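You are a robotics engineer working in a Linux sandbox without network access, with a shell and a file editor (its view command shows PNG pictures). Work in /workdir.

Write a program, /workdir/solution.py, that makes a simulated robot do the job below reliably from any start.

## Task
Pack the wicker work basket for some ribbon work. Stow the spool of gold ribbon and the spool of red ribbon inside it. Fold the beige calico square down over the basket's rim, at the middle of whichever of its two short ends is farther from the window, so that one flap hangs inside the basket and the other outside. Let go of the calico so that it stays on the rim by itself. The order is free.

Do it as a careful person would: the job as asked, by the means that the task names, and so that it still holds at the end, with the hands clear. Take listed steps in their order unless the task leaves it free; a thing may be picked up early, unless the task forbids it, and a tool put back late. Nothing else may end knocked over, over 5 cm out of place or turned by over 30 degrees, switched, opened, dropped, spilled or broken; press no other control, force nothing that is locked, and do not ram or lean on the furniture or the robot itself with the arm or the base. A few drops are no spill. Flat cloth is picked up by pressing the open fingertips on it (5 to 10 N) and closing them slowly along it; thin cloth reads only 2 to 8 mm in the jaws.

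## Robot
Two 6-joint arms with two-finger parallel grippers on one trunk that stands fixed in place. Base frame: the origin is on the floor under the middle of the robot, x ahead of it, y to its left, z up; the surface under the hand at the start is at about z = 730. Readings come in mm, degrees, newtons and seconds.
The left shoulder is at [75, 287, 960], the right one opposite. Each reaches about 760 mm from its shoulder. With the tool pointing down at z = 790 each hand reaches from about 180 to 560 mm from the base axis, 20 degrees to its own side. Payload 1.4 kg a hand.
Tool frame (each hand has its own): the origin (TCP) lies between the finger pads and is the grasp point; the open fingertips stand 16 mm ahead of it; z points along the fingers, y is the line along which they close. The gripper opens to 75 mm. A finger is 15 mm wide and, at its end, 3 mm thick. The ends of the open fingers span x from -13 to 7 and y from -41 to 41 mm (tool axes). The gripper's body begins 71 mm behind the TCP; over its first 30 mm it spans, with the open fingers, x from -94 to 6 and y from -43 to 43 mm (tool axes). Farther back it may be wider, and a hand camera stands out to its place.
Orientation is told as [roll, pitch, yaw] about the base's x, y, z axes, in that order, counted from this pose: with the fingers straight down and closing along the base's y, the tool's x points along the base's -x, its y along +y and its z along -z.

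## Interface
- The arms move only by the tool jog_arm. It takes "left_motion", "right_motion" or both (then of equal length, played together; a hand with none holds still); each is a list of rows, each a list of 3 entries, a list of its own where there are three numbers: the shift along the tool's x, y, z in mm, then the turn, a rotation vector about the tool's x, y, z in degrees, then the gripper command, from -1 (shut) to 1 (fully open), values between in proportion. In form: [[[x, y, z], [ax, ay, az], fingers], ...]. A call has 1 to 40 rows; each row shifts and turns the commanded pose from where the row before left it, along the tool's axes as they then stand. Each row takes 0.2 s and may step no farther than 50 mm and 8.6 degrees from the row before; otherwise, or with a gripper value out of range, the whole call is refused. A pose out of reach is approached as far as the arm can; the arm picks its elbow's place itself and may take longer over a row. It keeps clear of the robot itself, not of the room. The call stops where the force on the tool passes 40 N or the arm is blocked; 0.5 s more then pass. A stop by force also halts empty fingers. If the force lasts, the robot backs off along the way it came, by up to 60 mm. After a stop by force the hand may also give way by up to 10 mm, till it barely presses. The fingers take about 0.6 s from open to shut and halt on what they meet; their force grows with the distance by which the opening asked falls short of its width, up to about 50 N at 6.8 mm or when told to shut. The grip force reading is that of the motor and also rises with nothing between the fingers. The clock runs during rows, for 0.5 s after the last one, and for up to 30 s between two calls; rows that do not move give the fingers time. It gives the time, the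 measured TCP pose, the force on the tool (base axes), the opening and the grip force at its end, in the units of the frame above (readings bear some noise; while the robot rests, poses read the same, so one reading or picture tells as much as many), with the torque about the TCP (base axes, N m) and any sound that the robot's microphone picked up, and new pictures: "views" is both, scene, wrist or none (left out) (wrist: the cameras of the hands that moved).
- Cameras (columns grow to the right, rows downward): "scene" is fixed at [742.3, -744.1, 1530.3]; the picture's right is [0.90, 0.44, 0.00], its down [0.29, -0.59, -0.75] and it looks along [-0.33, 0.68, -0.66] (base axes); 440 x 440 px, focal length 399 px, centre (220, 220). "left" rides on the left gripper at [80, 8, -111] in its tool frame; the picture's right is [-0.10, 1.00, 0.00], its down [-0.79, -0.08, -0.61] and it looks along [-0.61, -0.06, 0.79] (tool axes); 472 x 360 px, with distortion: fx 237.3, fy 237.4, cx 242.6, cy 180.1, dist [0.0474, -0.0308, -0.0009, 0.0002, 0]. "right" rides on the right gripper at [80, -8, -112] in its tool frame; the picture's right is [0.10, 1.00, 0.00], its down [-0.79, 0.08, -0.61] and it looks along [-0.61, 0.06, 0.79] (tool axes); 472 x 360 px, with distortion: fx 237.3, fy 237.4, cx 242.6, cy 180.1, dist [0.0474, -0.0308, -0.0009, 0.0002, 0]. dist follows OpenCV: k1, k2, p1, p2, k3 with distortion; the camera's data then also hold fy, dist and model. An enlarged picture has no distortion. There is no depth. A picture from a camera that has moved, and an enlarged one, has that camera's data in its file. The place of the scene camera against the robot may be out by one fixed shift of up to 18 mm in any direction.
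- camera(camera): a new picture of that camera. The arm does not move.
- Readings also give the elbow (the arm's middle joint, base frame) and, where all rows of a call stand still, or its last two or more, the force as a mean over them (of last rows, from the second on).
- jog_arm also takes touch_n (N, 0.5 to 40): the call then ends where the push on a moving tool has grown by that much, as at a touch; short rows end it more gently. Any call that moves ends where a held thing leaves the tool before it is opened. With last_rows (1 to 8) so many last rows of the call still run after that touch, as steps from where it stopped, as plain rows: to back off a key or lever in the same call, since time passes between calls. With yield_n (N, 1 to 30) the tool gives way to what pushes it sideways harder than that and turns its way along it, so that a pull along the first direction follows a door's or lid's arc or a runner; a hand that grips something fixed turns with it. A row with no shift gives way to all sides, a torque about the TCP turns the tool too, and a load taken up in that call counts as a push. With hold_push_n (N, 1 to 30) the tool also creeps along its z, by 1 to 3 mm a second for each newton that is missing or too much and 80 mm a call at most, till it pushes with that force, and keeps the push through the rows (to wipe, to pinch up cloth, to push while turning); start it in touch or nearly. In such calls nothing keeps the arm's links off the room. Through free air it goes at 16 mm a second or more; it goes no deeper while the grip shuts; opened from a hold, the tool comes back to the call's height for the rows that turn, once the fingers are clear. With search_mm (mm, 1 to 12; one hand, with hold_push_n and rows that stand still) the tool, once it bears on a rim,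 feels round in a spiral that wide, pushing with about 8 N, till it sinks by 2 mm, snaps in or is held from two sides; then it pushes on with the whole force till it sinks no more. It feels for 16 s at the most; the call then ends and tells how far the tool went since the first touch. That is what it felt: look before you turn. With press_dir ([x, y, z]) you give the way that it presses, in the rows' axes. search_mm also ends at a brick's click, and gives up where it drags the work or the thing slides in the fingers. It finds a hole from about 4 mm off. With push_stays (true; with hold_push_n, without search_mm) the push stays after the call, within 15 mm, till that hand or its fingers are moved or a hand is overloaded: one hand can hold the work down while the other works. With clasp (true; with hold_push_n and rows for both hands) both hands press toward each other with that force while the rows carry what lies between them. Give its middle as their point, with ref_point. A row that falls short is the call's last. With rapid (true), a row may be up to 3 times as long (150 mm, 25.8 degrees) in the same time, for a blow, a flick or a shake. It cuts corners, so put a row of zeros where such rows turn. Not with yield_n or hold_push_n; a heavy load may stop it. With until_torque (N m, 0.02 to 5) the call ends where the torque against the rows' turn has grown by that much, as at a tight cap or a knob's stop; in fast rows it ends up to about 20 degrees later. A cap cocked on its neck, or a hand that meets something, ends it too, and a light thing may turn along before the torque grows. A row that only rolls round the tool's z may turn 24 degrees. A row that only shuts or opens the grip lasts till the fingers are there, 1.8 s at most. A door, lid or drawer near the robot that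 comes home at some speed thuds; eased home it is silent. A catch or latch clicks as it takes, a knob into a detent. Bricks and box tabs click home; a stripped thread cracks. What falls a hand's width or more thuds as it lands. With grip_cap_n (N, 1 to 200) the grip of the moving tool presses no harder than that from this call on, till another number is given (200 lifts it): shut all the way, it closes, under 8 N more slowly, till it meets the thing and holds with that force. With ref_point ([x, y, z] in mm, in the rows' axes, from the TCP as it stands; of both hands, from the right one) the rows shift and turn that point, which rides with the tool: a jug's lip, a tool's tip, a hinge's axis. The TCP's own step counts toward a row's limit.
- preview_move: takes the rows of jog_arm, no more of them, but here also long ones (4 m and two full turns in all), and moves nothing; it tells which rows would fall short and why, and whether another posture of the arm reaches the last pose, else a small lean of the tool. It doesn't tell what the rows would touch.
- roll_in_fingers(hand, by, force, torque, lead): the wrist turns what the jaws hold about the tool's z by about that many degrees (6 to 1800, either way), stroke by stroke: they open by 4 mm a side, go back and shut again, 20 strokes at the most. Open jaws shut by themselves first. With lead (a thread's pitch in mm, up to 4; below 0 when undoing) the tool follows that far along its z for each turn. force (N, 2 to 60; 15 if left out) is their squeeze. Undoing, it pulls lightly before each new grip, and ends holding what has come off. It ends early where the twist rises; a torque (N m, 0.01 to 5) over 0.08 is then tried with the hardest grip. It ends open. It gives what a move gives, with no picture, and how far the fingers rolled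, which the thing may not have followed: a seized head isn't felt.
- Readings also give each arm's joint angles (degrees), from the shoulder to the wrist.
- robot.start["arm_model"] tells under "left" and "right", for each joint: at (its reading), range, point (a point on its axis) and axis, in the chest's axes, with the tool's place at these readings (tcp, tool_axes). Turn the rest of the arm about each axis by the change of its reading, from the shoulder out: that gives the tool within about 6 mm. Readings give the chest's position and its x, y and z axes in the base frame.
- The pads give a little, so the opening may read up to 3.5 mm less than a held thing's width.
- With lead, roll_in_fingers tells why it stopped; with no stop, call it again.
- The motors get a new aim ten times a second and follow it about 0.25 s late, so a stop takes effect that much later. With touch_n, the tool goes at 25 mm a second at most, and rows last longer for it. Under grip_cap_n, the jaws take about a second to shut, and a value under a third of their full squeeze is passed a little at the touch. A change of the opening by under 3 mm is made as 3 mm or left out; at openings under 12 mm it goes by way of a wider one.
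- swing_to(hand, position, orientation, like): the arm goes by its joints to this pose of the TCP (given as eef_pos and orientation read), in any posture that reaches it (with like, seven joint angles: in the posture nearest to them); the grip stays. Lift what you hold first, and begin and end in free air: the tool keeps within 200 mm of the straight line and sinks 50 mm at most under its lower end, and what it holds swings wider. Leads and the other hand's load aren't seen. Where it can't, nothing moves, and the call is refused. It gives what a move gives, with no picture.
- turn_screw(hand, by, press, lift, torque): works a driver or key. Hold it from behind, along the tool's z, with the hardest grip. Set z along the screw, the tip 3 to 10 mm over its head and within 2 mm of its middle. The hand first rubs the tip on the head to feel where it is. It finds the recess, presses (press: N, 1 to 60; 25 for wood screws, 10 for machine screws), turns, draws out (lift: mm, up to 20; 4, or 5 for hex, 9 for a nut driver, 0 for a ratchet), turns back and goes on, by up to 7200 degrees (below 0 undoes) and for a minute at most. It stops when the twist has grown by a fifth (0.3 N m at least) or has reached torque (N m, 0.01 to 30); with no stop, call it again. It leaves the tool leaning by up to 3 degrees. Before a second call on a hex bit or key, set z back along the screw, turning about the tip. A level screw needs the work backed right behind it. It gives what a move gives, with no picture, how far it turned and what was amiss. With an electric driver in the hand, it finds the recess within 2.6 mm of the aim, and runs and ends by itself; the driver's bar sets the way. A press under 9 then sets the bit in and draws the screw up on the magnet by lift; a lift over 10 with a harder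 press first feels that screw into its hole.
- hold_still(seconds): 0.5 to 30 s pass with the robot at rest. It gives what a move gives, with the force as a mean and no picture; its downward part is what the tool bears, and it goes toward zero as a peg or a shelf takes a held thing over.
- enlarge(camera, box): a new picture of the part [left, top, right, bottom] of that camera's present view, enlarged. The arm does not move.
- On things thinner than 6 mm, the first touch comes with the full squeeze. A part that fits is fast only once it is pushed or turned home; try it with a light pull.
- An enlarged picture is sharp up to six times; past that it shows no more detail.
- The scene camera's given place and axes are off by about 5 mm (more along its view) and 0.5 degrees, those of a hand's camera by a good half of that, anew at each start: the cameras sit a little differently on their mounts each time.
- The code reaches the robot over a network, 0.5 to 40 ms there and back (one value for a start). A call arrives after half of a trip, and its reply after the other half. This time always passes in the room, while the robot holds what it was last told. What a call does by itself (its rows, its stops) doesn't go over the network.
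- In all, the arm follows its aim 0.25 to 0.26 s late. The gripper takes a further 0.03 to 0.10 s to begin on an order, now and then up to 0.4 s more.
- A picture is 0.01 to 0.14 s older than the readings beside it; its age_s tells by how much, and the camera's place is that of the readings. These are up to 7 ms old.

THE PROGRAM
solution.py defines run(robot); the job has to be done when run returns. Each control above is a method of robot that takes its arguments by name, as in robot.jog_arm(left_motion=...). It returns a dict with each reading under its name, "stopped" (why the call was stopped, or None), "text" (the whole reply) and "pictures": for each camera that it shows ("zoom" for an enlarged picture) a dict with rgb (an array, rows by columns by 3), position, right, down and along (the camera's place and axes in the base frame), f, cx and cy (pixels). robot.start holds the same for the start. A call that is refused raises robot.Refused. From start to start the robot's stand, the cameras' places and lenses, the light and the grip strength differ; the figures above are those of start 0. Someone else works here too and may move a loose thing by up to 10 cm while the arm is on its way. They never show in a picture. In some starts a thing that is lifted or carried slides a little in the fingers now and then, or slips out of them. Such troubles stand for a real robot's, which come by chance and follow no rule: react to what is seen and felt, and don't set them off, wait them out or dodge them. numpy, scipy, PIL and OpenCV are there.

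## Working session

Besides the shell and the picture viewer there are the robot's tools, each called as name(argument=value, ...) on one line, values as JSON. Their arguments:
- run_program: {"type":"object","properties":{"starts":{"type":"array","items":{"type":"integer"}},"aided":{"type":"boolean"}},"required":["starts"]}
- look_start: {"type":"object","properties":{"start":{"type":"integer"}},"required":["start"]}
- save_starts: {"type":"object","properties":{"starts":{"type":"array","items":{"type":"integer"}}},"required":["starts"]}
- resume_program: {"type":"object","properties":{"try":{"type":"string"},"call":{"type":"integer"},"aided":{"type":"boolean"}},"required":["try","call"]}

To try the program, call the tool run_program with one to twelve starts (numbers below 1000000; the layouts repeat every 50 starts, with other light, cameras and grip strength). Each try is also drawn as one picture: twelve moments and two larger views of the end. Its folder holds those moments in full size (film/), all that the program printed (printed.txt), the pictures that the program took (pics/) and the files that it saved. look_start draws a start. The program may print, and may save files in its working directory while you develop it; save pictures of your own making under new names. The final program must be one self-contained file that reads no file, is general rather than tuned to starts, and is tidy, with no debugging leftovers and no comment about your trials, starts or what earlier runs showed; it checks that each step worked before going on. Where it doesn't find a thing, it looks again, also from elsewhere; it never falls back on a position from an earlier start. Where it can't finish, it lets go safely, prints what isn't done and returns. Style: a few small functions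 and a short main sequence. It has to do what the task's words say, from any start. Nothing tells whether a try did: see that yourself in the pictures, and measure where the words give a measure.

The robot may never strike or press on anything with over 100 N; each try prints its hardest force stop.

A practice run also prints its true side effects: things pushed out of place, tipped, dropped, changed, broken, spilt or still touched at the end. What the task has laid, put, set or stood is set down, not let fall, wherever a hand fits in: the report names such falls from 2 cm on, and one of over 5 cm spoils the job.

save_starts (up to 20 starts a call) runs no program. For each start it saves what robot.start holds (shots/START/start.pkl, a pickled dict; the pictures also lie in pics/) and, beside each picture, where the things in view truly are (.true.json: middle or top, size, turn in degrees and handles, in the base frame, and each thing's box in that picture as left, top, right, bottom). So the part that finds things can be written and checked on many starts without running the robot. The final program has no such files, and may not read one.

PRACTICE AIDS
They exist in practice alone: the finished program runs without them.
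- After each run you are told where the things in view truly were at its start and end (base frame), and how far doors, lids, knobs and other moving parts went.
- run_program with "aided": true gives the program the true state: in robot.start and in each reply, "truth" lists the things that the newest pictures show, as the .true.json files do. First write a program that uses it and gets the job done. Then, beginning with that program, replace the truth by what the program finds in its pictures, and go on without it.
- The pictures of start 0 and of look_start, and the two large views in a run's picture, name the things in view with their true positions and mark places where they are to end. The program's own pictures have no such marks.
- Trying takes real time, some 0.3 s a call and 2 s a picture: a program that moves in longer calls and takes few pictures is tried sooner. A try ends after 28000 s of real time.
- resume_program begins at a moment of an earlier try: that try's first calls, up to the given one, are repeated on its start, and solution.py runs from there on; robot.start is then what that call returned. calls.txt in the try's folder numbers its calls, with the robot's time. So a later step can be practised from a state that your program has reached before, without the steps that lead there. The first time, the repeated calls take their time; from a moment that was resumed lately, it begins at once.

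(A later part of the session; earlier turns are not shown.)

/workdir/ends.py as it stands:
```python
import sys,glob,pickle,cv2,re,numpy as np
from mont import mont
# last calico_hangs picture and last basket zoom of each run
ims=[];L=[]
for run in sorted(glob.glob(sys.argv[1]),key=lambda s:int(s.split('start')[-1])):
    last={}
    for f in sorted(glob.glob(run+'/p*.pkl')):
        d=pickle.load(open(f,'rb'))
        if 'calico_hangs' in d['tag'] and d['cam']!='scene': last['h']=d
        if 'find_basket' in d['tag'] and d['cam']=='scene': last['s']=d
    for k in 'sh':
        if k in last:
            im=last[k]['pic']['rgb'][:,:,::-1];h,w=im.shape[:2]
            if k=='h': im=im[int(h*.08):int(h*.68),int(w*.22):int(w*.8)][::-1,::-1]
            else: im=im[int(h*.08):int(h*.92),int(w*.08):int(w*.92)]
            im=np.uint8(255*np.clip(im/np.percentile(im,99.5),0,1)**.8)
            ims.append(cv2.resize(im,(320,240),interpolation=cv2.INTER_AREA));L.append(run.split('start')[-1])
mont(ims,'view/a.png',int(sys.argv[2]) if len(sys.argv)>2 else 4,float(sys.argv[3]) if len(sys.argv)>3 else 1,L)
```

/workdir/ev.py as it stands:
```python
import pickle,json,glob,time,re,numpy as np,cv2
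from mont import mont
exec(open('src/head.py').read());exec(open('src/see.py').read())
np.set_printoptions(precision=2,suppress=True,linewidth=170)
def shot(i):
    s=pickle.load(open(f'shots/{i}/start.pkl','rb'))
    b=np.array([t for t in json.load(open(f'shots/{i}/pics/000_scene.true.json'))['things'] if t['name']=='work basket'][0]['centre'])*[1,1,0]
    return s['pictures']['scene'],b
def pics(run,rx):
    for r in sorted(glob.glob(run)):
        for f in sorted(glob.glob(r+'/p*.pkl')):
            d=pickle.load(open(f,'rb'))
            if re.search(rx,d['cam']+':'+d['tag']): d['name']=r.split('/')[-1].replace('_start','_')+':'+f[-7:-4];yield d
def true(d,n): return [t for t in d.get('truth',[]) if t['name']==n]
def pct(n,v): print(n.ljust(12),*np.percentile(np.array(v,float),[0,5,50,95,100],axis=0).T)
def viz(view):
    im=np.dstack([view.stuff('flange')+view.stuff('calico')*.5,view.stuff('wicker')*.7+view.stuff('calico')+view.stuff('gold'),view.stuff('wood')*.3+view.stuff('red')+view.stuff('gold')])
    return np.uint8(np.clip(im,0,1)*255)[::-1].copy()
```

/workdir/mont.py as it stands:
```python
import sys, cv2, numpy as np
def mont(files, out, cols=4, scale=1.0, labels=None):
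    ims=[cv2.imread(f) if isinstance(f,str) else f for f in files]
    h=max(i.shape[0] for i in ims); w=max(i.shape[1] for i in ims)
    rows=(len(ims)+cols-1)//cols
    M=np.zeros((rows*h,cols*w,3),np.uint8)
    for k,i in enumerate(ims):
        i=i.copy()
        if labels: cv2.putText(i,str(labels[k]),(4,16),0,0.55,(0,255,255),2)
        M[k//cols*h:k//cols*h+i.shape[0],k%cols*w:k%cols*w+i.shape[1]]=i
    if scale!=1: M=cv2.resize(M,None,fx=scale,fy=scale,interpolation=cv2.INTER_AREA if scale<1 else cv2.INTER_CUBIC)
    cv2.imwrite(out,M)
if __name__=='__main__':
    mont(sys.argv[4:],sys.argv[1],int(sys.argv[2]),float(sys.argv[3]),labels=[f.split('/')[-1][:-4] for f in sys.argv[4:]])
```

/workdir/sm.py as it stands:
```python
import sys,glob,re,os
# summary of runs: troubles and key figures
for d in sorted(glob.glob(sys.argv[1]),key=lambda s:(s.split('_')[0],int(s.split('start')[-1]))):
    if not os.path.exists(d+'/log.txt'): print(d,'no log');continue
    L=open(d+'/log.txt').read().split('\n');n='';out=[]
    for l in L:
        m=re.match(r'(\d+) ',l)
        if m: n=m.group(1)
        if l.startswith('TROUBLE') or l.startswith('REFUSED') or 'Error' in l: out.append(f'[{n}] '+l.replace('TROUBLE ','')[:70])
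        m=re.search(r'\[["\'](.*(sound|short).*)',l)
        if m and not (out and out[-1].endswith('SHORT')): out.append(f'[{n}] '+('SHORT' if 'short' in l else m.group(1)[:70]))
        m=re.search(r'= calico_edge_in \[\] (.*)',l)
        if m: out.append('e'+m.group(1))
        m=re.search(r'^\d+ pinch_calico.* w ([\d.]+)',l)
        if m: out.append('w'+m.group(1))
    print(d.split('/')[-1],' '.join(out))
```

run_program(starts=[2,3,5,11,12,13,14,15,16,18], aided=true)

```text
start 2: the program ran to its end; ended at 447 s after 333 calls; force stops 1, the hardest at 40 N; side effects: none; picture: runs/018_start2/film.png
truly, at the start (base frame, mm): ribbon spool middle [556.0, -193.0, 765.0], turned 32.0 degrees; work basket middle [655.0, 60.0, 775.0], turned 0.0 degrees; ribbon spool middle [590.0, -85.0, 765.0], turned -90.0 degrees; calico square middle [360.0, 101.0, 731.0], its own corners [[254.0, 201.0, 731.0], [256.0, 7.0, 732.0], [453.0, 8.0, 733.0], [451.0, 201.0, 732.0]], 100% lying open; woven pouch middle [343.0, -447.0, 747.0]; dotted lining middle [315.0, -578.0, 733.0], its own corners [[217.0, -512.0, 733.0], [318.0, -690.0, 734.0], [403.0, -621.0, 736.0], [323.0, -489.0, 746.0]], 100% lying open; gold strap end middle [320.0, -338.0, 732.0]; gold strap middle [434.0, -352.0, 760.0]; woven pouch middle [415.0, -326.0, 748.0]; flowered ribbon end middle [501.0, -518.0, 734.0]; flowered ribbon middle [564.0, -533.0, 734.0]; leather tag middle [555.0, 244.0, 731.0], turned -82.0 degrees; gold ribbon middle [477.0, -208.0, 731.0]; crochet hook middle [510.0, -166.0, 732.0], turned -90.0 degrees
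truly, at the end (base frame, mm): ribbon spool middle [631.0, 95.0, 774.0], turned 83.0 degrees; work basket middle [653.0, 48.0, 775.0], turned -6.0 degrees; ribbon spool middle [667.0, 36.0, 773.0], turned -74.0 degrees; calico square middle [547.0, 79.0, 770.0], its own corners [[497.0, 58.0, 772.0], [534.0, 34.0, 738.0], [567.0, 29.0, 738.0], [533.0, 119.0, 739.0]], 27% lying open; dotted lining middle [315.0, -578.0, 733.0], its own corners [[217.0, -512.0, 733.0], [318.0, -690.0, 734.0], [403.0, -621.0, 736.0], [323.0, -489.0, 746.0]], 100% lying open; woven pouch middle [343.0, -447.0, 747.0]; pressing board middle [375.0, 490.0, 741.0], turned -90.0 degrees; gold strap end middle [320.0, -338.0, 732.0]; sponge middle [-110.0, 690.0, 816.0]; gold strap middle [434.0, -352.0, 760.0]; iron heat dial middle [400.0, 840.0, 817.0], turned to 0.0 degrees (shut 0.0, open 270.0); woven pouch middle [415.0, -326.0, 747.0]; flowered ribbon end middle [501.0, -518.0, 734.0]; iron middle [385.0, 840.0, 814.0], turned 0.0 degrees; heatproof iron rest middle [385.0, 840.0, 734.0], turned -90.0 degrees
truly, parts that move: iron heat dial turns from 0 (shut) to 270 (open) degrees: 0 at the start, 0 to 0 on the way, 0 at the end; eyelet press lever turns from 0 (shut) to 40 (open) degrees: -0 at the start, -0 to -0 on the way, -0 at the end; eyelet press ram slides from 0 (shut) to 22 (open) mm: -0 at the start, -0 to -0 on the way, -0 at the end
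NOT DONE: calico on the rim: it is out of reach of the left arm
done: gold spool in the basket
done: red spool in the basket
done: basket back in its place

start 3: the program ran to its end; ended at 261 s after 215 calls; force stops 0; side effects: none; picture: runs/018_start3/film.png
truly, at the start (base frame, mm): ribbon spool middle [506.0, -93.0, 765.0], turned 32.0 degrees; work basket middle [605.0, 160.0, 775.0], turned 0.0 degrees; ribbon spool middle [540.0, 15.0, 765.0], turned -90.0 degrees; calico square middle [310.0, 201.0, 731.0], its own corners [[204.0, 301.0, 731.0], [206.0, 107.0, 732.0], [403.0, 108.0, 733.0], [401.0, 301.0, 732.0]], 100% lying open; woven pouch middle [293.0, -347.0, 747.0]; dotted lining middle [265.0, -478.0, 733.0], its own corners [[167.0, -412.0, 733.0], [268.0, -590.0, 734.0], [353.0, -521.0, 736.0], [273.0, -389.0, 746.0]], 100% lying open; gold strap middle [384.0, -252.0, 760.0]; flowered ribbon end middle [451.0, -418.0, 734.0]; gold strap end middle [270.0, -238.0, 732.0]; woven pouch middle [365.0, -226.0, 748.0]; flowered ribbon middle [514.0, -433.0, 734.0]; leather tag middle [505.0, 344.0, 731.0], turned -82.0 degrees; binder clip arm middle [534.0, -584.0, 741.0], turned to -0.0 degrees (shut 0.0, open 34.0); crochet hook middle [460.0, -66.0, 732.0], turned -90.0 degrees; binder clip middle [537.0, -584.0, 735.0], turned -98.0 degrees; gold ribbon middle [427.0, -108.0, 731.0]
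truly, at the end (base frame, mm): ribbon spool middle [506.0, -93.0, 765.0], turned 32.0 degrees; work basket middle [605.0, 160.0, 775.0], turned 0.0 degrees; ribbon spool middle [454.0, 19.0, 765.0], turned -90.0 degrees; calico square middle [463.0, 186.0, 780.0], its own corners [[449.0, 286.0, 731.0], [407.0, 114.0, 731.0], [472.0, 153.0, 772.0], [537.0, 240.0, 765.0]], 32% lying open; dotted lining middle [265.0, -478.0, 733.0], its own corners [[167.0, -412.0, 733.0], [268.0, -590.0, 734.0], [353.0, -521.0, 736.0], [273.0, -389.0, 746.0]], 100% lying open; pressing board middle [325.0, 590.0, 741.0], turned -90.0 degrees; woven pouch middle [293.0, -347.0, 747.0]; flowered ribbon end middle [451.0, -418.0, 734.0]; gold strap end middle [270.0, -238.0, 732.0]; gold strap middle [384.0, -252.0, 760.0]; binder clip arm middle [534.0, -584.0, 741.0], turned to -0.0 degrees (shut 0.0, open 34.0); flowered ribbon middle [514.0, -433.0, 734.0]; binder clip middle [537.0, -584.0, 735.0], turned -98.0 degrees; leather tag middle [505.0, 344.0, 731.0], turned -82.0 degrees; woven pouch middle [365.0, -226.0, 748.0]; unfinished pouch middle [507.0, -740.0, 742.0]
truly, parts that move: binder clip arm turns from 0 (shut) to 34 (open) degrees: -0 at the start, -0 to -0 on the way, -0 at the end; eyelet press lever turns from 0 (shut) to 40 (open) degrees: -0 at the start, -0 to -0 on the way, -0 at the end
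done: calico on the rim
NOT DONE: gold spool in the basket: no spool stands where it was seen
NOT DONE: red spool in the basket: no spool stands where it was seen
done: basket back in its place

start 5: the program ran to its end; ended at 245 s after 179 calls; force stops 0; side effects: none; picture: runs/018_start5/film.png
truly, at the start (base frame, mm): ribbon spool middle [556.0, -93.0, 765.0], turned 32.0 degrees; work basket middle [655.0, 160.0, 775.0], turned 0.0 degrees; ribbon spool middle [590.0, 15.0, 765.0], turned -90.0 degrees; calico square middle [360.0, 201.0, 731.0], its own corners [[254.0, 301.0, 731.0], [256.0, 107.0, 732.0], [453.0, 108.0, 733.0], [451.0, 301.0, 732.0]], 100% lying open; woven pouch middle [343.0, -347.0, 747.0]; dotted lining middle [315.0, -478.0, 733.0], its own corners [[217.0, -412.0, 733.0], [318.0, -590.0, 734.0], [403.0, -521.0, 736.0], [323.0, -389.0, 746.0]], 100% lying open; gold strap end middle [320.0, -238.0, 732.0]; gold strap middle [434.0, -252.0, 760.0]; flowered ribbon end middle [501.0, -418.0, 734.0]; woven pouch middle [415.0, -226.0, 748.0]; leather tag middle [555.0, 344.0, 731.0], turned -82.0 degrees; flowered ribbon middle [564.0, -433.0, 734.0]; leather tag middle [607.0, 340.0, 731.0], turned -91.0 degrees; leather tag middle [649.0, 336.0, 731.0], turned -100.0 degrees; crochet hook middle [510.0, -66.0, 732.0], turned -90.0 degrees
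truly, at the end (base frame, mm): ribbon spool middle [680.0, 145.0, 774.0], turned 63.0 degrees; work basket middle [662.0, 155.0, 775.0], turned 1.0 degrees; ribbon spool middle [611.0, 188.0, 773.0], turned -66.0 degrees; calico square middle [518.0, 166.0, 780.0], its own corners [[482.0, 223.0, 732.0], [490.0, 86.0, 731.0], [549.0, 76.0, 749.0], [532.0, 203.0, 746.0]], 28% lying open; dotted lining middle [315.0, -478.0, 733.0], its own corners [[217.0, -412.0, 733.0], [318.0, -590.0, 734.0], [403.0, -521.0, 736.0], [323.0, -389.0, 746.0]], 100% lying open; pressing board middle [375.0, 590.0, 741.0], turned -90.0 degrees; woven pouch middle [343.0, -347.0, 747.0]; flowered ribbon end middle [501.0, -418.0, 734.0]; gold strap end middle [320.0, -238.0, 732.0]; sponge middle [-110.0, 790.0, 816.0]
done: calico on the rim
done: gold spool in the basket
done: red spool in the basket
done: basket back in its place

start 11: the program ran to its end; ended at 275 s after 200 calls; force stops 0; side effects: none; picture: runs/018_start11/film.png
truly, at the start (base frame, mm): ribbon spool middle [556.0, -93.0, 765.0], turned 32.0 degrees; work basket middle [655.0, 160.0, 775.0], turned 0.0 degrees; ribbon spool middle [590.0, 15.0, 765.0], turned -90.0 degrees; calico square middle [360.0, 201.0, 731.0], its own corners [[254.0, 301.0, 731.0], [256.0, 107.0, 732.0], [453.0, 108.0, 733.0], [451.0, 301.0, 732.0]], 100% lying open; dotted lining middle [315.0, -478.0, 733.0], its own corners [[217.0, -412.0, 733.0], [318.0, -590.0, 734.0], [403.0, -521.0, 736.0], [323.0, -389.0, 746.0]], 100% lying open; woven pouch middle [343.0, -347.0, 747.0]; gold strap end middle [320.0, -238.0, 732.0]; gold strap middle [434.0, -252.0, 760.0]; flowered ribbon end middle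 [501.0, -418.0, 734.0]; woven pouch middle [415.0, -226.0, 748.0]; flowered ribbon middle [564.0, -433.0, 734.0]; leather tag middle [555.0, 344.0, 731.0], turned -82.0 degrees; binder clip arm middle [584.0, -584.0, 741.0], turned to -0.0 degrees (shut 0.0, open 34.0); binder clip middle [587.0, -584.0, 735.0], turned -98.0 degrees; crochet hook middle [510.0, -66.0, 732.0], turned -90.0 degrees; gold ribbon middle [477.0, -108.0, 731.0]
truly, at the end (base frame, mm): ribbon spool middle [718.0, 120.0, 774.0], turned 58.0 degrees; work basket middle [661.0, 144.0, 775.0], turned -4.0 degrees; ribbon spool middle [606.0, 186.0, 773.0], turned -65.0 degrees; calico square middle [520.0, 157.0, 782.0], its own corners [[491.0, 175.0, 734.0], [507.0, 80.0, 730.0], [532.0, 92.0, 738.0], [550.0, 242.0, 816.0]], 21% lying open; dotted lining middle [315.0, -478.0, 733.0], its own corners [[217.0, -412.0, 733.0], [318.0, -590.0, 734.0], [403.0, -521.0, 736.0], [323.0, -389.0, 746.0]], 100% lying open; pressing board middle [375.0, 590.0, 741.0], turned -90.0 degrees; woven pouch middle [343.0, -347.0, 747.0]; sponge middle [-110.0, 790.0, 816.0]; flowered ribbon end middle [501.0, -418.0, 734.0]; gold strap end middle [320.0, -238.0, 732.0]
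truly, parts that move: binder clip arm turns from 0 (shut) to 34 (open) degrees: -0 at the start, -0 to -0 on the way, -0 at the end
done: calico on the rim
done: gold spool in the basket
done: red spool in the basket
done: basket back in its place

start 12: the program ran to its end; ended at 302 s after 233 calls; force stops 0; side effects: none; picture: runs/018_start12/film.png
truly, at the start (base frame, mm): ribbon spool middle [606.0, -193.0, 765.0], turned 32.0 degrees; work basket middle [705.0, 60.0, 775.0], turned 0.0 degrees; ribbon spool middle [640.0, -85.0, 765.0], turned -90.0 degrees; calico square middle [410.0, 101.0, 731.0], its own corners [[304.0, 201.0, 731.0], [306.0, 7.0, 732.0], [503.0, 8.0, 733.0], [501.0, 201.0, 732.0]], 100% lying open; woven pouch middle [393.0, -447.0, 747.0]; dotted lining middle [365.0, -578.0, 733.0], its own corners [[267.0, -512.0, 733.0], [368.0, -690.0, 734.0], [453.0, -621.0, 736.0], [373.0, -489.0, 746.0]], 100% lying open; gold strap end middle [370.0, -338.0, 732.0]; gold strap middle [484.0, -352.0, 760.0]; woven pouch middle [465.0, -326.0, 748.0]; flowered ribbon end middle [551.0, -517.0, 734.0]
truly, at the end (base frame, mm): ribbon spool middle [685.0, 89.0, 774.0], turned 70.0 degrees; work basket middle [710.0, 56.0, 775.0], turned -1.0 degrees; ribbon spool middle [640.0, -85.0, 765.0], turned -90.0 degrees; calico square middle [568.0, 55.0, 781.0], its own corners [[575.0, 109.0, 731.0], [528.0, -11.0, 731.0], [611.0, -22.0, 750.0], [578.0, 120.0, 768.0]], 27% lying open; dotted lining middle [365.0, -578.0, 733.0], its own corners [[267.0, -512.0, 733.0], [368.0, -690.0, 734.0], [453.0, -621.0, 736.0], [373.0, -489.0, 746.0]], 100% lying open; woven pouch middle [393.0, -447.0, 747.0];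 pressing board middle [425.0, 490.0, 741.0], turned -90.0 degrees; gold strap end middle [371.0, -338.0, 732.0]; gold strap middle [484.0, -352.0, 760.0]; woven pouch middle [465.0, -326.0, 747.0]
truly, parts that move: iron heat dial turns from 0 (shut) to 270 (open) degrees: 0 at the start, 0 to 0 on the way, 0 at the end
done: calico on the rim
done: gold spool in the basket
NOT DONE: red spool in the basket: the spool has moved
done: basket back in its place

start 13: the program ran to its end; ended at 207 s after 151 calls; force stops 0; side effects: none; picture: runs/018_start13/film.png
truly, at the start (base frame, mm): ribbon spool middle [556.0, -143.0, 765.0], turned 32.0 degrees; work basket middle [655.0, 110.0, 775.0], turned 0.0 degrees; ribbon spool middle [590.0, -35.0, 765.0], turned -90.0 degrees; calico square middle [360.0, 151.0, 731.0], its own corners [[254.0, 251.0, 731.0], [256.0, 57.0, 732.0], [453.0, 58.0, 733.0], [451.0, 251.0, 732.0]], 100% lying open; woven pouch middle [343.0, -397.0, 747.0]; dotted lining middle [315.0, -528.0, 733.0], its own corners [[217.0, -462.0, 733.0], [318.0, -640.0, 734.0], [403.0, -571.0, 736.0], [323.0, -439.0, 746.0]], 100% lying open; gold strap end middle [320.0, -288.0, 732.0]; gold strap middle [434.0, -302.0, 760.0]; woven pouch middle [415.0, -276.0, 748.0]; flowered ribbon end middle [501.0, -468.0, 734.0]; flowered ribbon middle [564.0, -483.0, 734.0]; leather tag middle [555.0, 294.0, 731.0], turned -82.0 degrees; leather tag middle [607.0, 290.0, 731.0], turned -91.0 degrees; crochet hook middle [510.0, -116.0, 732.0], turned -90.0 degrees; gold ribbon middle [477.0, -158.0, 731.0]
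truly, at the end (base frame, mm): ribbon spool middle [712.0, 62.0, 774.0], turned 57.0 degrees; work basket middle [653.0, 106.0, 775.0], turned -1.0 degrees; ribbon spool middle [606.0, 132.0, 773.0], turned -63.0 degrees; calico square middle [518.0, 115.0, 781.0], its own corners [[486.0, 187.0, 731.0], [496.0, 44.0, 731.0], [545.0, 37.0, 739.0], [541.0, 172.0, 739.0]], 29% lying open; dotted lining middle [315.0, -528.0, 733.0], its own corners [[217.0, -462.0, 733.0], [318.0, -640.0, 734.0], [403.0, -571.0, 736.0], [323.0, -439.0, 746.0]], 100% lying open; pressing board middle [375.0, 540.0, 741.0], turned -90.0 degrees; woven pouch middle [343.0, -397.0, 747.0]; gold strap end middle [320.0, -288.0, 732.0]; gold strap middle [434.0, -302.0, 760.0]; woven pouch middle [415.0, -276.0, 747.0]; iron heat dial middle [400.0, 890.0, 817.0], turned to 0.0 degrees (shut 0.0, open 270.0)
truly, parts that move: iron heat dial turns from 0 (shut) to 270 (open) degrees: 0 at the start, 0 to 0 on the way, 0 at the end; eyelet press lever turns from 0 (shut) to 40 (open) degrees: -0 at the start, -0 to -0 on the way, -0 at the end; eyelet press ram slides from 0 (shut) to 22 (open) mm: -0 at the start, -0 to -0 on the way, -0 at the end
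done: calico on the rim
done: gold spool in the basket
done: red spool in the basket
done: basket back in its place

start 14: the program ran to its end; ended at 204 s after 149 calls; force stops 0; side effects: none; picture: runs/018_start14/film.png
truly, at the start (base frame, mm): ribbon spool middle [556.0, -193.0, 765.0], turned 32.0 degrees; work basket middle [655.0, 60.0, 775.0], turned 0.0 degrees; ribbon spool middle [590.0, -85.0, 765.0], turned -90.0 degrees; calico square middle [360.0, 101.0, 731.0], its own corners [[254.0, 201.0, 731.0], [256.0, 7.0, 732.0], [453.0, 8.0, 733.0], [451.0, 201.0, 732.0]], 100% lying open; woven pouch middle [343.0, -447.0, 747.0]; dotted lining middle [315.0, -578.0, 733.0], its own corners [[217.0, -512.0, 733.0], [318.0, -690.0, 734.0], [403.0, -621.0, 736.0], [323.0, -489.0, 746.0]], 100% lying open; gold strap end middle [320.0, -338.0, 732.0]; gold strap middle [434.0, -352.0, 760.0]; woven pouch middle [415.0, -326.0, 748.0]; flowered ribbon end middle [501.0, -518.0, 734.0]; leather tag middle [555.0, 244.0, 731.0], turned -82.0 degrees; flowered ribbon middle [564.0, -533.0, 734.0]; leather tag middle [607.0, 240.0, 731.0], turned -91.0 degrees; pressing board middle [375.0, 490.0, 741.0], turned -90.0 degrees; gold ribbon middle [477.0, -208.0, 731.0]
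truly, at the end (base frame, mm): ribbon spool middle [640.0, 89.0, 774.0], turned 75.0 degrees; work basket middle [656.0, 55.0, 775.0], turned -2.0 degrees; ribbon spool middle [669.0, 33.0, 773.0], turned -54.0 degrees; calico square middle [514.0, 70.0, 781.0], its own corners [[510.0, 115.0, 731.0], [498.0, 5.0, 731.0], [550.0, -22.0, 754.0], [555.0, 140.0, 760.0]], 31% lying open; dotted lining middle [315.0, -578.0, 733.0], its own corners [[217.0, -512.0, 733.0], [318.0, -690.0, 734.0], [403.0, -621.0, 736.0], [323.0, -489.0, 746.0]], 100% lying open; pressing board middle [375.0, 490.0, 741.0], turned -90.0 degrees; woven pouch middle [343.0, -447.0, 747.0]; gold strap end middle [320.0, -338.0, 732.0]; sponge middle [-110.0, 690.0, 816.0]; gold strap middle [434.0, -352.0, 760.0]; iron heat dial middle [400.0, 840.0, 817.0], turned to 0.0 degrees (shut 0.0, open 270.0); woven pouch middle [415.0, -326.0, 747.0]; iron middle [385.0, 840.0, 814.0], turned 0.0 degrees; heatproof iron rest middle [385.0, 840.0, 734.0], turned -90.0 degrees
truly, parts that move: iron heat dial turns from 0 (shut) to 270 (open) degrees: 0 at the start, 0 to 0 on the way, 0 at the end; eyelet press lever turns from 0 (shut) to 40 (open) degrees: -0 at the start, -0 to -0 on the way, -0 at the end
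done: calico on the rim
done: gold spool in the basket
done: red spool in the basket
done: basket back in its place

start 15: the program ran to its end; ended at 371 s after 281 calls; force stops 0; side effects: none; picture: runs/018_start15/film.png
truly, at the start (base frame, mm): ribbon spool middle [506.0, -93.0, 765.0], turned 32.0 degrees; work basket middle [605.0, 160.0, 775.0], turned 0.0 degrees; ribbon spool middle [540.0, 15.0, 765.0], turned -90.0 degrees; calico square middle [310.0, 201.0, 731.0], its own corners [[204.0, 301.0, 731.0], [206.0, 107.0, 732.0], [403.0, 108.0, 733.0], [401.0, 301.0, 732.0]], 100% lying open; woven pouch middle [293.0, -347.0, 747.0]; dotted lining middle [265.0, -478.0, 733.0], its own corners [[167.0, -412.0, 733.0], [268.0, -590.0, 734.0], [353.0, -521.0, 736.0], [273.0, -389.0, 746.0]], 100% lying open; flowered ribbon end middle [451.0, -418.0, 734.0]; gold strap middle [384.0, -252.0, 760.0]; gold strap end middle [270.0, -238.0, 732.0]; woven pouch middle [365.0, -226.0, 748.0]; flowered ribbon middle [514.0, -433.0, 734.0]; binder clip arm middle [534.0, -584.0, 741.0], turned to -0.0 degrees (shut 0.0, open 34.0); crochet hook middle [460.0, -66.0, 732.0], turned -90.0 degrees; leather tag middle [505.0, 344.0, 731.0], turned -82.0 degrees; gold ribbon middle [427.0, -108.0, 731.0]; leather tag middle [557.0, 340.0, 731.0], turned -91.0 degrees
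truly, at the end (base frame, mm): ribbon spool middle [583.0, 137.0, 773.0], turned 74.0 degrees; work basket middle [578.0, 156.0, 775.0], turned -2.0 degrees; ribbon spool middle [523.0, 175.0, 773.0], turned -66.0 degrees; calico square middle [438.0, 164.0, 790.0], its own corners [[396.0, 224.0, 731.0], [389.0, 118.0, 747.0], [440.0, 94.0, 790.0], [434.0, 222.0, 827.0]], 23% lying open; dotted lining middle [265.0, -478.0, 733.0], its own corners [[167.0, -412.0, 733.0], [268.0, -590.0, 734.0], [353.0, -521.0, 736.0], [273.0, -389.0, 746.0]], 100% lying open; pressing board middle [325.0, 590.0, 741.0], turned -90.0 degrees; woven pouch middle [293.0, -347.0, 747.0]; flowered ribbon end middle [451.0, -417.0, 734.0]; binder clip arm middle [534.0, -584.0, 741.0], turned to -0.0 degrees (shut 0.0, open 34.0); gold strap end middle [270.0, -238.0, 732.0]; unfinished pouch middle [507.0, -740.0, 742.0]; flowered ribbon middle [514.0, -433.0, 734.0]; gold strap middle [384.0, -252.0, 760.0]
truly, parts that move: binder clip arm turns from 0 (shut) to 34 (open) degrees: -0 at the start, -0 to -0 on the way, -0 at the end; eyelet press lever turns from 0 (shut) to 40 (open) degrees: -0 at the start, -0 to -0 on the way, -0 at the end; eyelet press ram slides from 0 (shut) to 22 (open) mm: -0 at the start, -0 to -0 on the way, -0 at the end
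done: calico on the rim
done: gold spool in the basket
done: red spool in the basket
done: basket back in its place

start 16: the program ran to its end; ended at 251 s after 174 calls; force stops 0; side effects: none; picture: runs/018_start16/film.png
truly, at the start (base frame, mm): ribbon spool middle [606.0, -143.0, 765.0], turned 32.0 degrees; work basket middle [705.0, 110.0, 775.0], turned 0.0 degrees; ribbon spool middle [640.0, -35.0, 765.0], turned -90.0 degrees; calico square middle [410.0, 151.0, 731.0], its own corners [[304.0, 251.0, 731.0], [306.0, 57.0, 732.0], [503.0, 58.0, 733.0], [501.0, 251.0, 732.0]], 100% lying open; woven pouch middle [393.0, -397.0, 747.0]; dotted lining middle [365.0, -528.0, 733.0], its own corners [[267.0, -462.0, 733.0], [368.0, -640.0, 734.0], [453.0, -571.0, 736.0], [373.0, -439.0, 746.0]], 100% lying open; gold strap end middle [370.0, -288.0, 732.0]; gold strap middle [484.0, -302.0, 760.0]; woven pouch middle [465.0, -276.0, 748.0]; flowered ribbon end middle [551.0, -468.0, 734.0]; leather tag middle [605.0, 294.0, 731.0], turned -82.0 degrees; flowered ribbon middle [614.0, -483.0, 734.0]
truly, at the end (base frame, mm): ribbon spool middle [696.0, 139.0, 774.0], turned 48.0 degrees; work basket middle [716.0, 115.0, 775.0], turned 1.0 degrees; ribbon spool middle [737.0, 82.0, 773.0], turned -73.0 degrees; calico square middle [584.0, 121.0, 783.0], its own corners [[572.0, 132.0, 744.0], [562.0, 72.0, 741.0], [624.0, 55.0, 741.0], [605.0, 97.0, 740.0]], 26% lying open; dotted lining middle [365.0, -528.0, 733.0], its own corners [[267.0, -462.0, 733.0], [368.0, -640.0, 734.0], [453.0, -571.0, 736.0], [373.0, -439.0, 746.0]], 100% lying open; pressing board middle [425.0, 540.0, 741.0], turned -90.0 degrees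; woven pouch middle [393.0, -397.0, 747.0]; gold strap end middle [370.0, -288.0, 732.0]; gold strap middle [484.0, -302.0, 760.0]
done: calico on the rim
done: gold spool in the basket
done: red spool in the basket
done: basket back in its place

start 18: the program ran to its end; ended at 236 s after 164 calls; force stops 0; side effects: none; picture: runs/018_start18/film.png
truly, at the start (base frame, mm): ribbon spool middle [606.0, -193.0, 765.0], turned 32.0 degrees; work basket middle [705.0, 60.0, 775.0], turned 0.0 degrees; ribbon spool middle [640.0, -85.0, 765.0], turned -90.0 degrees; calico square middle [410.0, 101.0, 731.0], its own corners [[304.0, 201.0, 731.0], [306.0, 7.0, 732.0], [503.0, 8.0, 733.0], [501.0, 201.0, 732.0]], 100% lying open; woven pouch middle [393.0, -447.0, 747.0]; dotted lining middle [365.0, -578.0, 733.0], its own corners [[267.0, -512.0, 733.0], [368.0, -690.0, 734.0], [453.0, -621.0, 736.0], [373.0, -489.0, 746.0]], 100% lying open; gold strap end middle [370.0, -338.0, 732.0]; gold strap middle [484.0, -352.0, 760.0]; woven pouch middle [465.0, -326.0, 748.0]; flowered ribbon end middle [551.0, -518.0, 734.0]; leather tag middle [605.0, 244.0, 731.0], turned -82.0 degrees
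truly, at the end (base frame, mm): ribbon spool middle [710.0, 61.0, 774.0], turned 49.0 degrees; work basket middle [710.0, 39.0, 775.0], turned -7.0 degrees; ribbon spool middle [777.0, 4.0, 773.0], turned -55.0 degrees; calico square middle [575.0, 63.0, 780.0], its own corners [[565.0, 110.0, 731.0], [533.0, -6.0, 731.0], [599.0, -26.0, 741.0], [599.0, 115.0, 738.0]], 30% lying open; dotted lining middle [365.0, -578.0, 733.0], its own corners [[267.0, -512.0, 733.0], [368.0, -690.0, 734.0], [453.0, -621.0, 736.0], [373.0, -489.0, 746.0]], 100% lying open; woven pouch middle [393.0, -447.0, 747.0]; sponge middle [-60.0, 690.0, 816.0]; pressing board middle [425.0, 490.0, 741.0], turned -90.0 degrees; gold strap end middle [370.0, -338.0, 732.0]; gold strap middle [484.0, -352.0, 760.0]; iron heat dial middle [450.0, 840.0, 817.0], turned to 0.0 degrees (shut 0.0, open 270.0); woven pouch middle [465.0, -326.0, 747.0]; flowered ribbon end middle [551.0, -518.0, 734.0]
truly, parts that move: iron heat dial turns from 0 (shut) to 270 (open) degrees: 0 at the start, 0 to 0 on the way, 0 at the end
done: calico on the rim
done: gold spool in the basket
done: red spool in the basket
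done: basket back in its place
```

```bash
cd /workdir && python3 sm.py 'runs/018_*'; python3 ends.py 'runs/018_*' 6 0.66
```

```text
018_start2 e47 e41 w0.0 [35] the pinch took no cloth e53 e48 e47 e46 w0.0 [62] the pinch took no cloth e69 e70 e70 e69 w2.0 [102] the calico does not hang on the rim eNone w0.0 [119] stopped in row 20 (left hand): the force on the tool passed its limit  eNone w0.0 [139] the pinch took no cloth eNone w0.0 [159] the pinch took no cloth [222] the spool has moved [240] stopped in row 8 (right hand): the held thing left the tool; the comma [307] it is out of reach of the left arm [320] it is out of reach of the left arm [333] it is out of reach of the left arm
018_start3 e66 e40 w0.0 [34] the pinch took no cloth e64 e39 w1.6 [81] no spool stands where it was seen [92] no spool stands where it was seen [103] no spool stands where it was seen [116] no spool stands where it was seen [127] no spool stands where it was seen [140] no spool stands where it was seen [153] no spool stands where it was seen [164] no spool stands where it was seen [175] no spool stands where it was seen [186] no spool stands where it was seen [197] no spool stands where it was seen [208] no spool stands where it was seen
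018_start5 e39 w1.6 [123] the spool has moved
018_start11 e65 e39 w1.6
018_start12 e41 w1.7 [111] the spool has moved [131] the spool has moved [151] the spool has moved [171] the spool has moved [189] the spool has moved [209] the spool has moved
018_start13 e35 e40 w1.8
018_start14 e35 e41 w1.6
018_start15 [10] no spool stands where it was seen [20] no spool stands where it was seen [30] no spool stands where it was seen [40] no spool stands where it was seen e63 e41 w1.8 [77] the calico does not hang on the rim [90] it is out of reach of the left arm [103] it is out of reach of the left arm [258] the basket does not come to its place
018_start16 eNone w4.8 [48] the calico does not hang on the rim eNone w0.0 [67] the pinch took no cloth
018_start18 e38 w4.7
```

View /workdir/view/a.png

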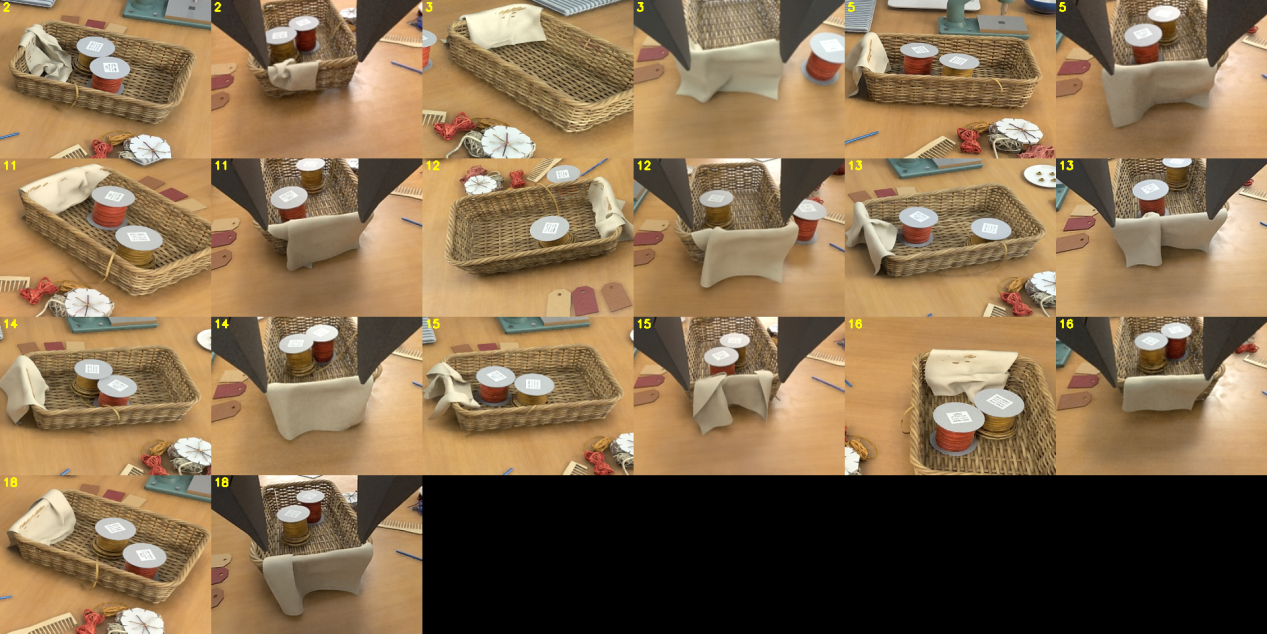

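```bash
cd /workdir
cat > ev6.py <<'E'
exec(open('ev.py').read())
ims=[];L=[]
for r,rx,n in (('runs/018_start3','left:.*sight_spool',2),('runs/018_start15','right:.*sight_spool',2),('runs/018_start12','(right|left):.*sight_spool<pick',4),('runs/018_start5','left:.*sight_spool',2)):
    P=list(pics(r,rx))
    for d in (P[2:] if r.endswith('12') else P)[:n]:
        ims.append(cv2.resize(d['pic']['rgb'][:,:,::-1],(400,305)));L.append(d['name'])
mont(ims,'view/a.png',4,.8,L)
E
python3 ev6.py; for s in 3 15; do grep -E "flange_in" runs/018_start$s/log.txt | head -9 | tr -s ' ' | tr '\n' ' '; echo; done; sed -n '/^9[0-9] /,/^112 /p' runs/018_start12/log.txt | grep -E "=|TROUBLE|overview" | cut -c1-120
```

```text
 = flange_in [] [0.901, [500.0, -82.3, 803.0]]  = flange_in [] [0.735, [506.3, -83.7, 799.5]]  = flange_in [] [0.727, [507.6, -85.5, 799.4]]  = flange_in [] [0.905, [501.1, -83.0, 804.1]]  = flange_in [] [0.362, [593.8, -33.2, 785.6]]  = flange_in [] [0.4, [462.3, -15.6, 805.6]]  = flange_in [] [0.418, [460.2, -14.7, 807.1]]  = flange_in [] [0.426, [459.9, -14.1, 808.6]]  = flange_in [] [0.395, [456.4, -0.9, 817.4]] 
 = flange_in [] [0.883, [490.6, -83.4, 802.7]]  = flange_in [] [0.637, [524.0, -97.3, 768.3]]  = flange_in [] [0.524, [538.0, -91.3, 764.9]]  = flange_in [] [0.881, [490.8, -83.3, 802.3]]  = flange_in [] [0.64, [522.6, -97.8, 769.3]]  = flange_in [] [0.499, [536.3, -79.0, 762.9]]  = flange_in [] [0.884, [491.3, -82.2, 800.4]]  = flange_in [] [0.661, [521.0, -98.1, 770.1]]  = flange_in [] [0.488, [533.1, -82.5, 764.9]] 
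      = flange_in [] [0.507, [504.5, 105.5, 789.1]]
      = spool_in ['red'] [0.316, [346.0, -480.0, 765.0], [0.0, 0.0, 1.0]]
      = spool_in ['red'] [0.193, [346.0, -442.0, 765.0], [0.0, 0.0, 1.0]]
98 move<travel<overview<search r t 143.7 n 14 [467.8, -161.2, 1017.5] [0.0, -25.2, 19.2] F [-7.2, -3.8, -5.0] w 74.5 0.1
99    pic 39 right picture<overview<search<find_spool<stow_spool
      = spool_in ['red'] [0.558, [614.0, -98.0, 765.0], [0.0, 0.0, 1.0]]
100 move<travel<overview<search r t 144.6 n 1 [464.4, -153.1, 1020.3] [-0.1, -20.3, 19.9] F [-3.1, -3.1, -2.9] w 74.5 0.
101    pic 40 right picture<overview<search<find_spool<stow_spool
      = spool_in ['red'] [0.607, [618.0, -96.0, 765.0], [0.0, 0.0, 1.0]]
      = basket_in [] [0.69, [544.4, 65.1, 820.0], (544, 65, 'yaw', -1.3)]
      = basket_in [] [0.752, [546.1, 66.0, 820.0], (546, 65, 'yaw', -1.1)]
      = basket_in [] [0.686, [544.3, 65.0, 820.0], (544, 65, 'yaw', -1.3)]
      = basket_in [] [0.753, [546.1, 65.9, 820.0], (546, 65, 'yaw', -1.2)]
      = place_for_packing ['red'] (546, 65, 'yaw', -1.2)
      = flange_in [] [0.729, [648.6, -85.9, 780.2]]
      = flange_in [] [0.646, [648.6, -85.9, 782.1]]
TROUBLE the spool has moved
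```

View /workdir/view/a.png

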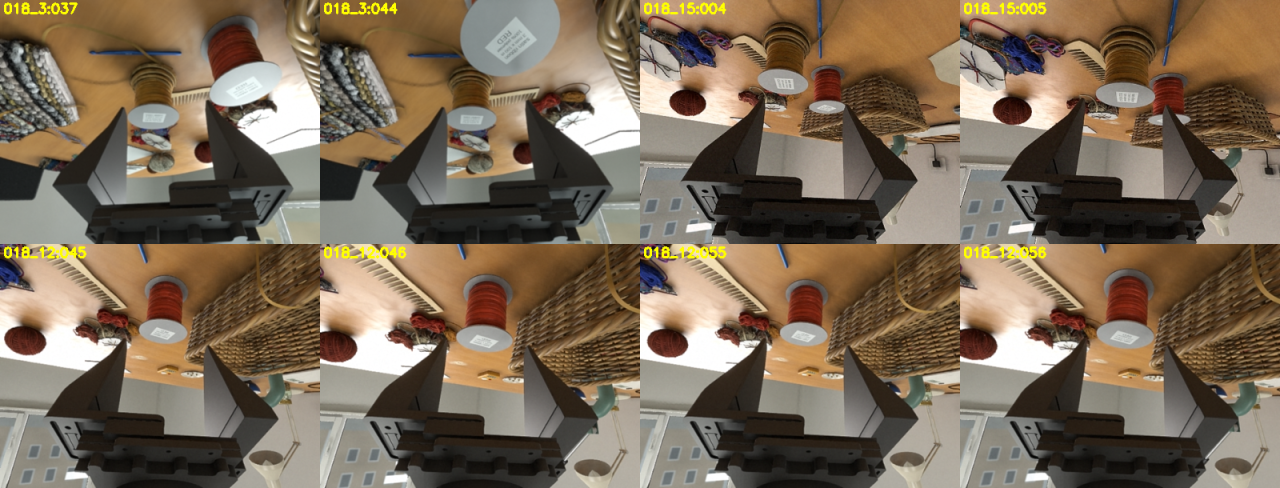

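```bash
cd /workdir && cat > ev6.py <<'E'
exec(open('ev.py').read())
ims=[];L=[]
for r,rx,n in (('runs/018_start15','hover_over|fold_over|calico_hangs',9),('runs/018_start16','hover_over|fold_over|calico_hangs',7)):
    P=list(pics(r,rx))
    for d in P[1:n]:
        if 'bare_share<hover' in d['tag'] or 'bare_share<_bs2<hover' in d['tag']: continue
        ims.append(cv2.resize(d['pic']['rgb'][:,:,::-1],(320,250)));L.append(d['name'])
mont(ims,'view/a.png',5,.8,L)
E
python3 ev6.py; for s in 2 3 5 11 12 13 14 15 16 18; do grep -E "^[0-9]+ (fingers<pinch|pinch_calico)" runs/018_start$s/log.txt | head -2 | sed -E 's/.* n [0-9]+ (\[[^]]*\]) (\[[^,]*),.* w ([0-9.]+).*/\1 \2 w\3/' | tr '\n' ' '; echo S$s; done
```

```text
[422.8, 102.7, 745.3] [-2.7 w66.1 [420.1, 103.9, 744.2] [-3.0 w0.0 S2
[378.7, 208.2, 750.7] [-2.3 w65.9 [387.7, 208.6, 745.8] [-0.4 w0.0 S3
[428.6, 201.7, 747.8] [-2.5 w65.8 [443.4, 202.0, 744.5] [0.9 w1.6 S5
[426.6, 202.9, 746.3] [-2.4 w65.6 [441.4, 202.7, 743.8] [0.7 w1.6 S11
[478.7, 95.9, 748.6] [-2.7 w65.8 [492.1, 93.2, 746.1] [0.6 w1.7 S12
[427.1, 154.1, 745.9] [-1.1 w65.9 [436.4, 153.8, 744.0] [1.0 w1.8 S13
[430.3, 99.4, 747.5] [-1.5 w65.9 [442.8, 98.1, 744.8] [1.5 w1.6 S14
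[375.9, 213.9, 745.5] [-2.6 w65.8 [379.7, 215.5, 745.0] [-1.9 w1.8 S15
[411.6, 149.5, 750.0] [-2.6 w65.8 [426.1, 149.1, 746.9] [0.8 w4.8 S16
[482.9, 99.9, 749.5] [-1.6 w65.8 [494.4, 97.9, 746.3] [1.5 w4.7 S18
```

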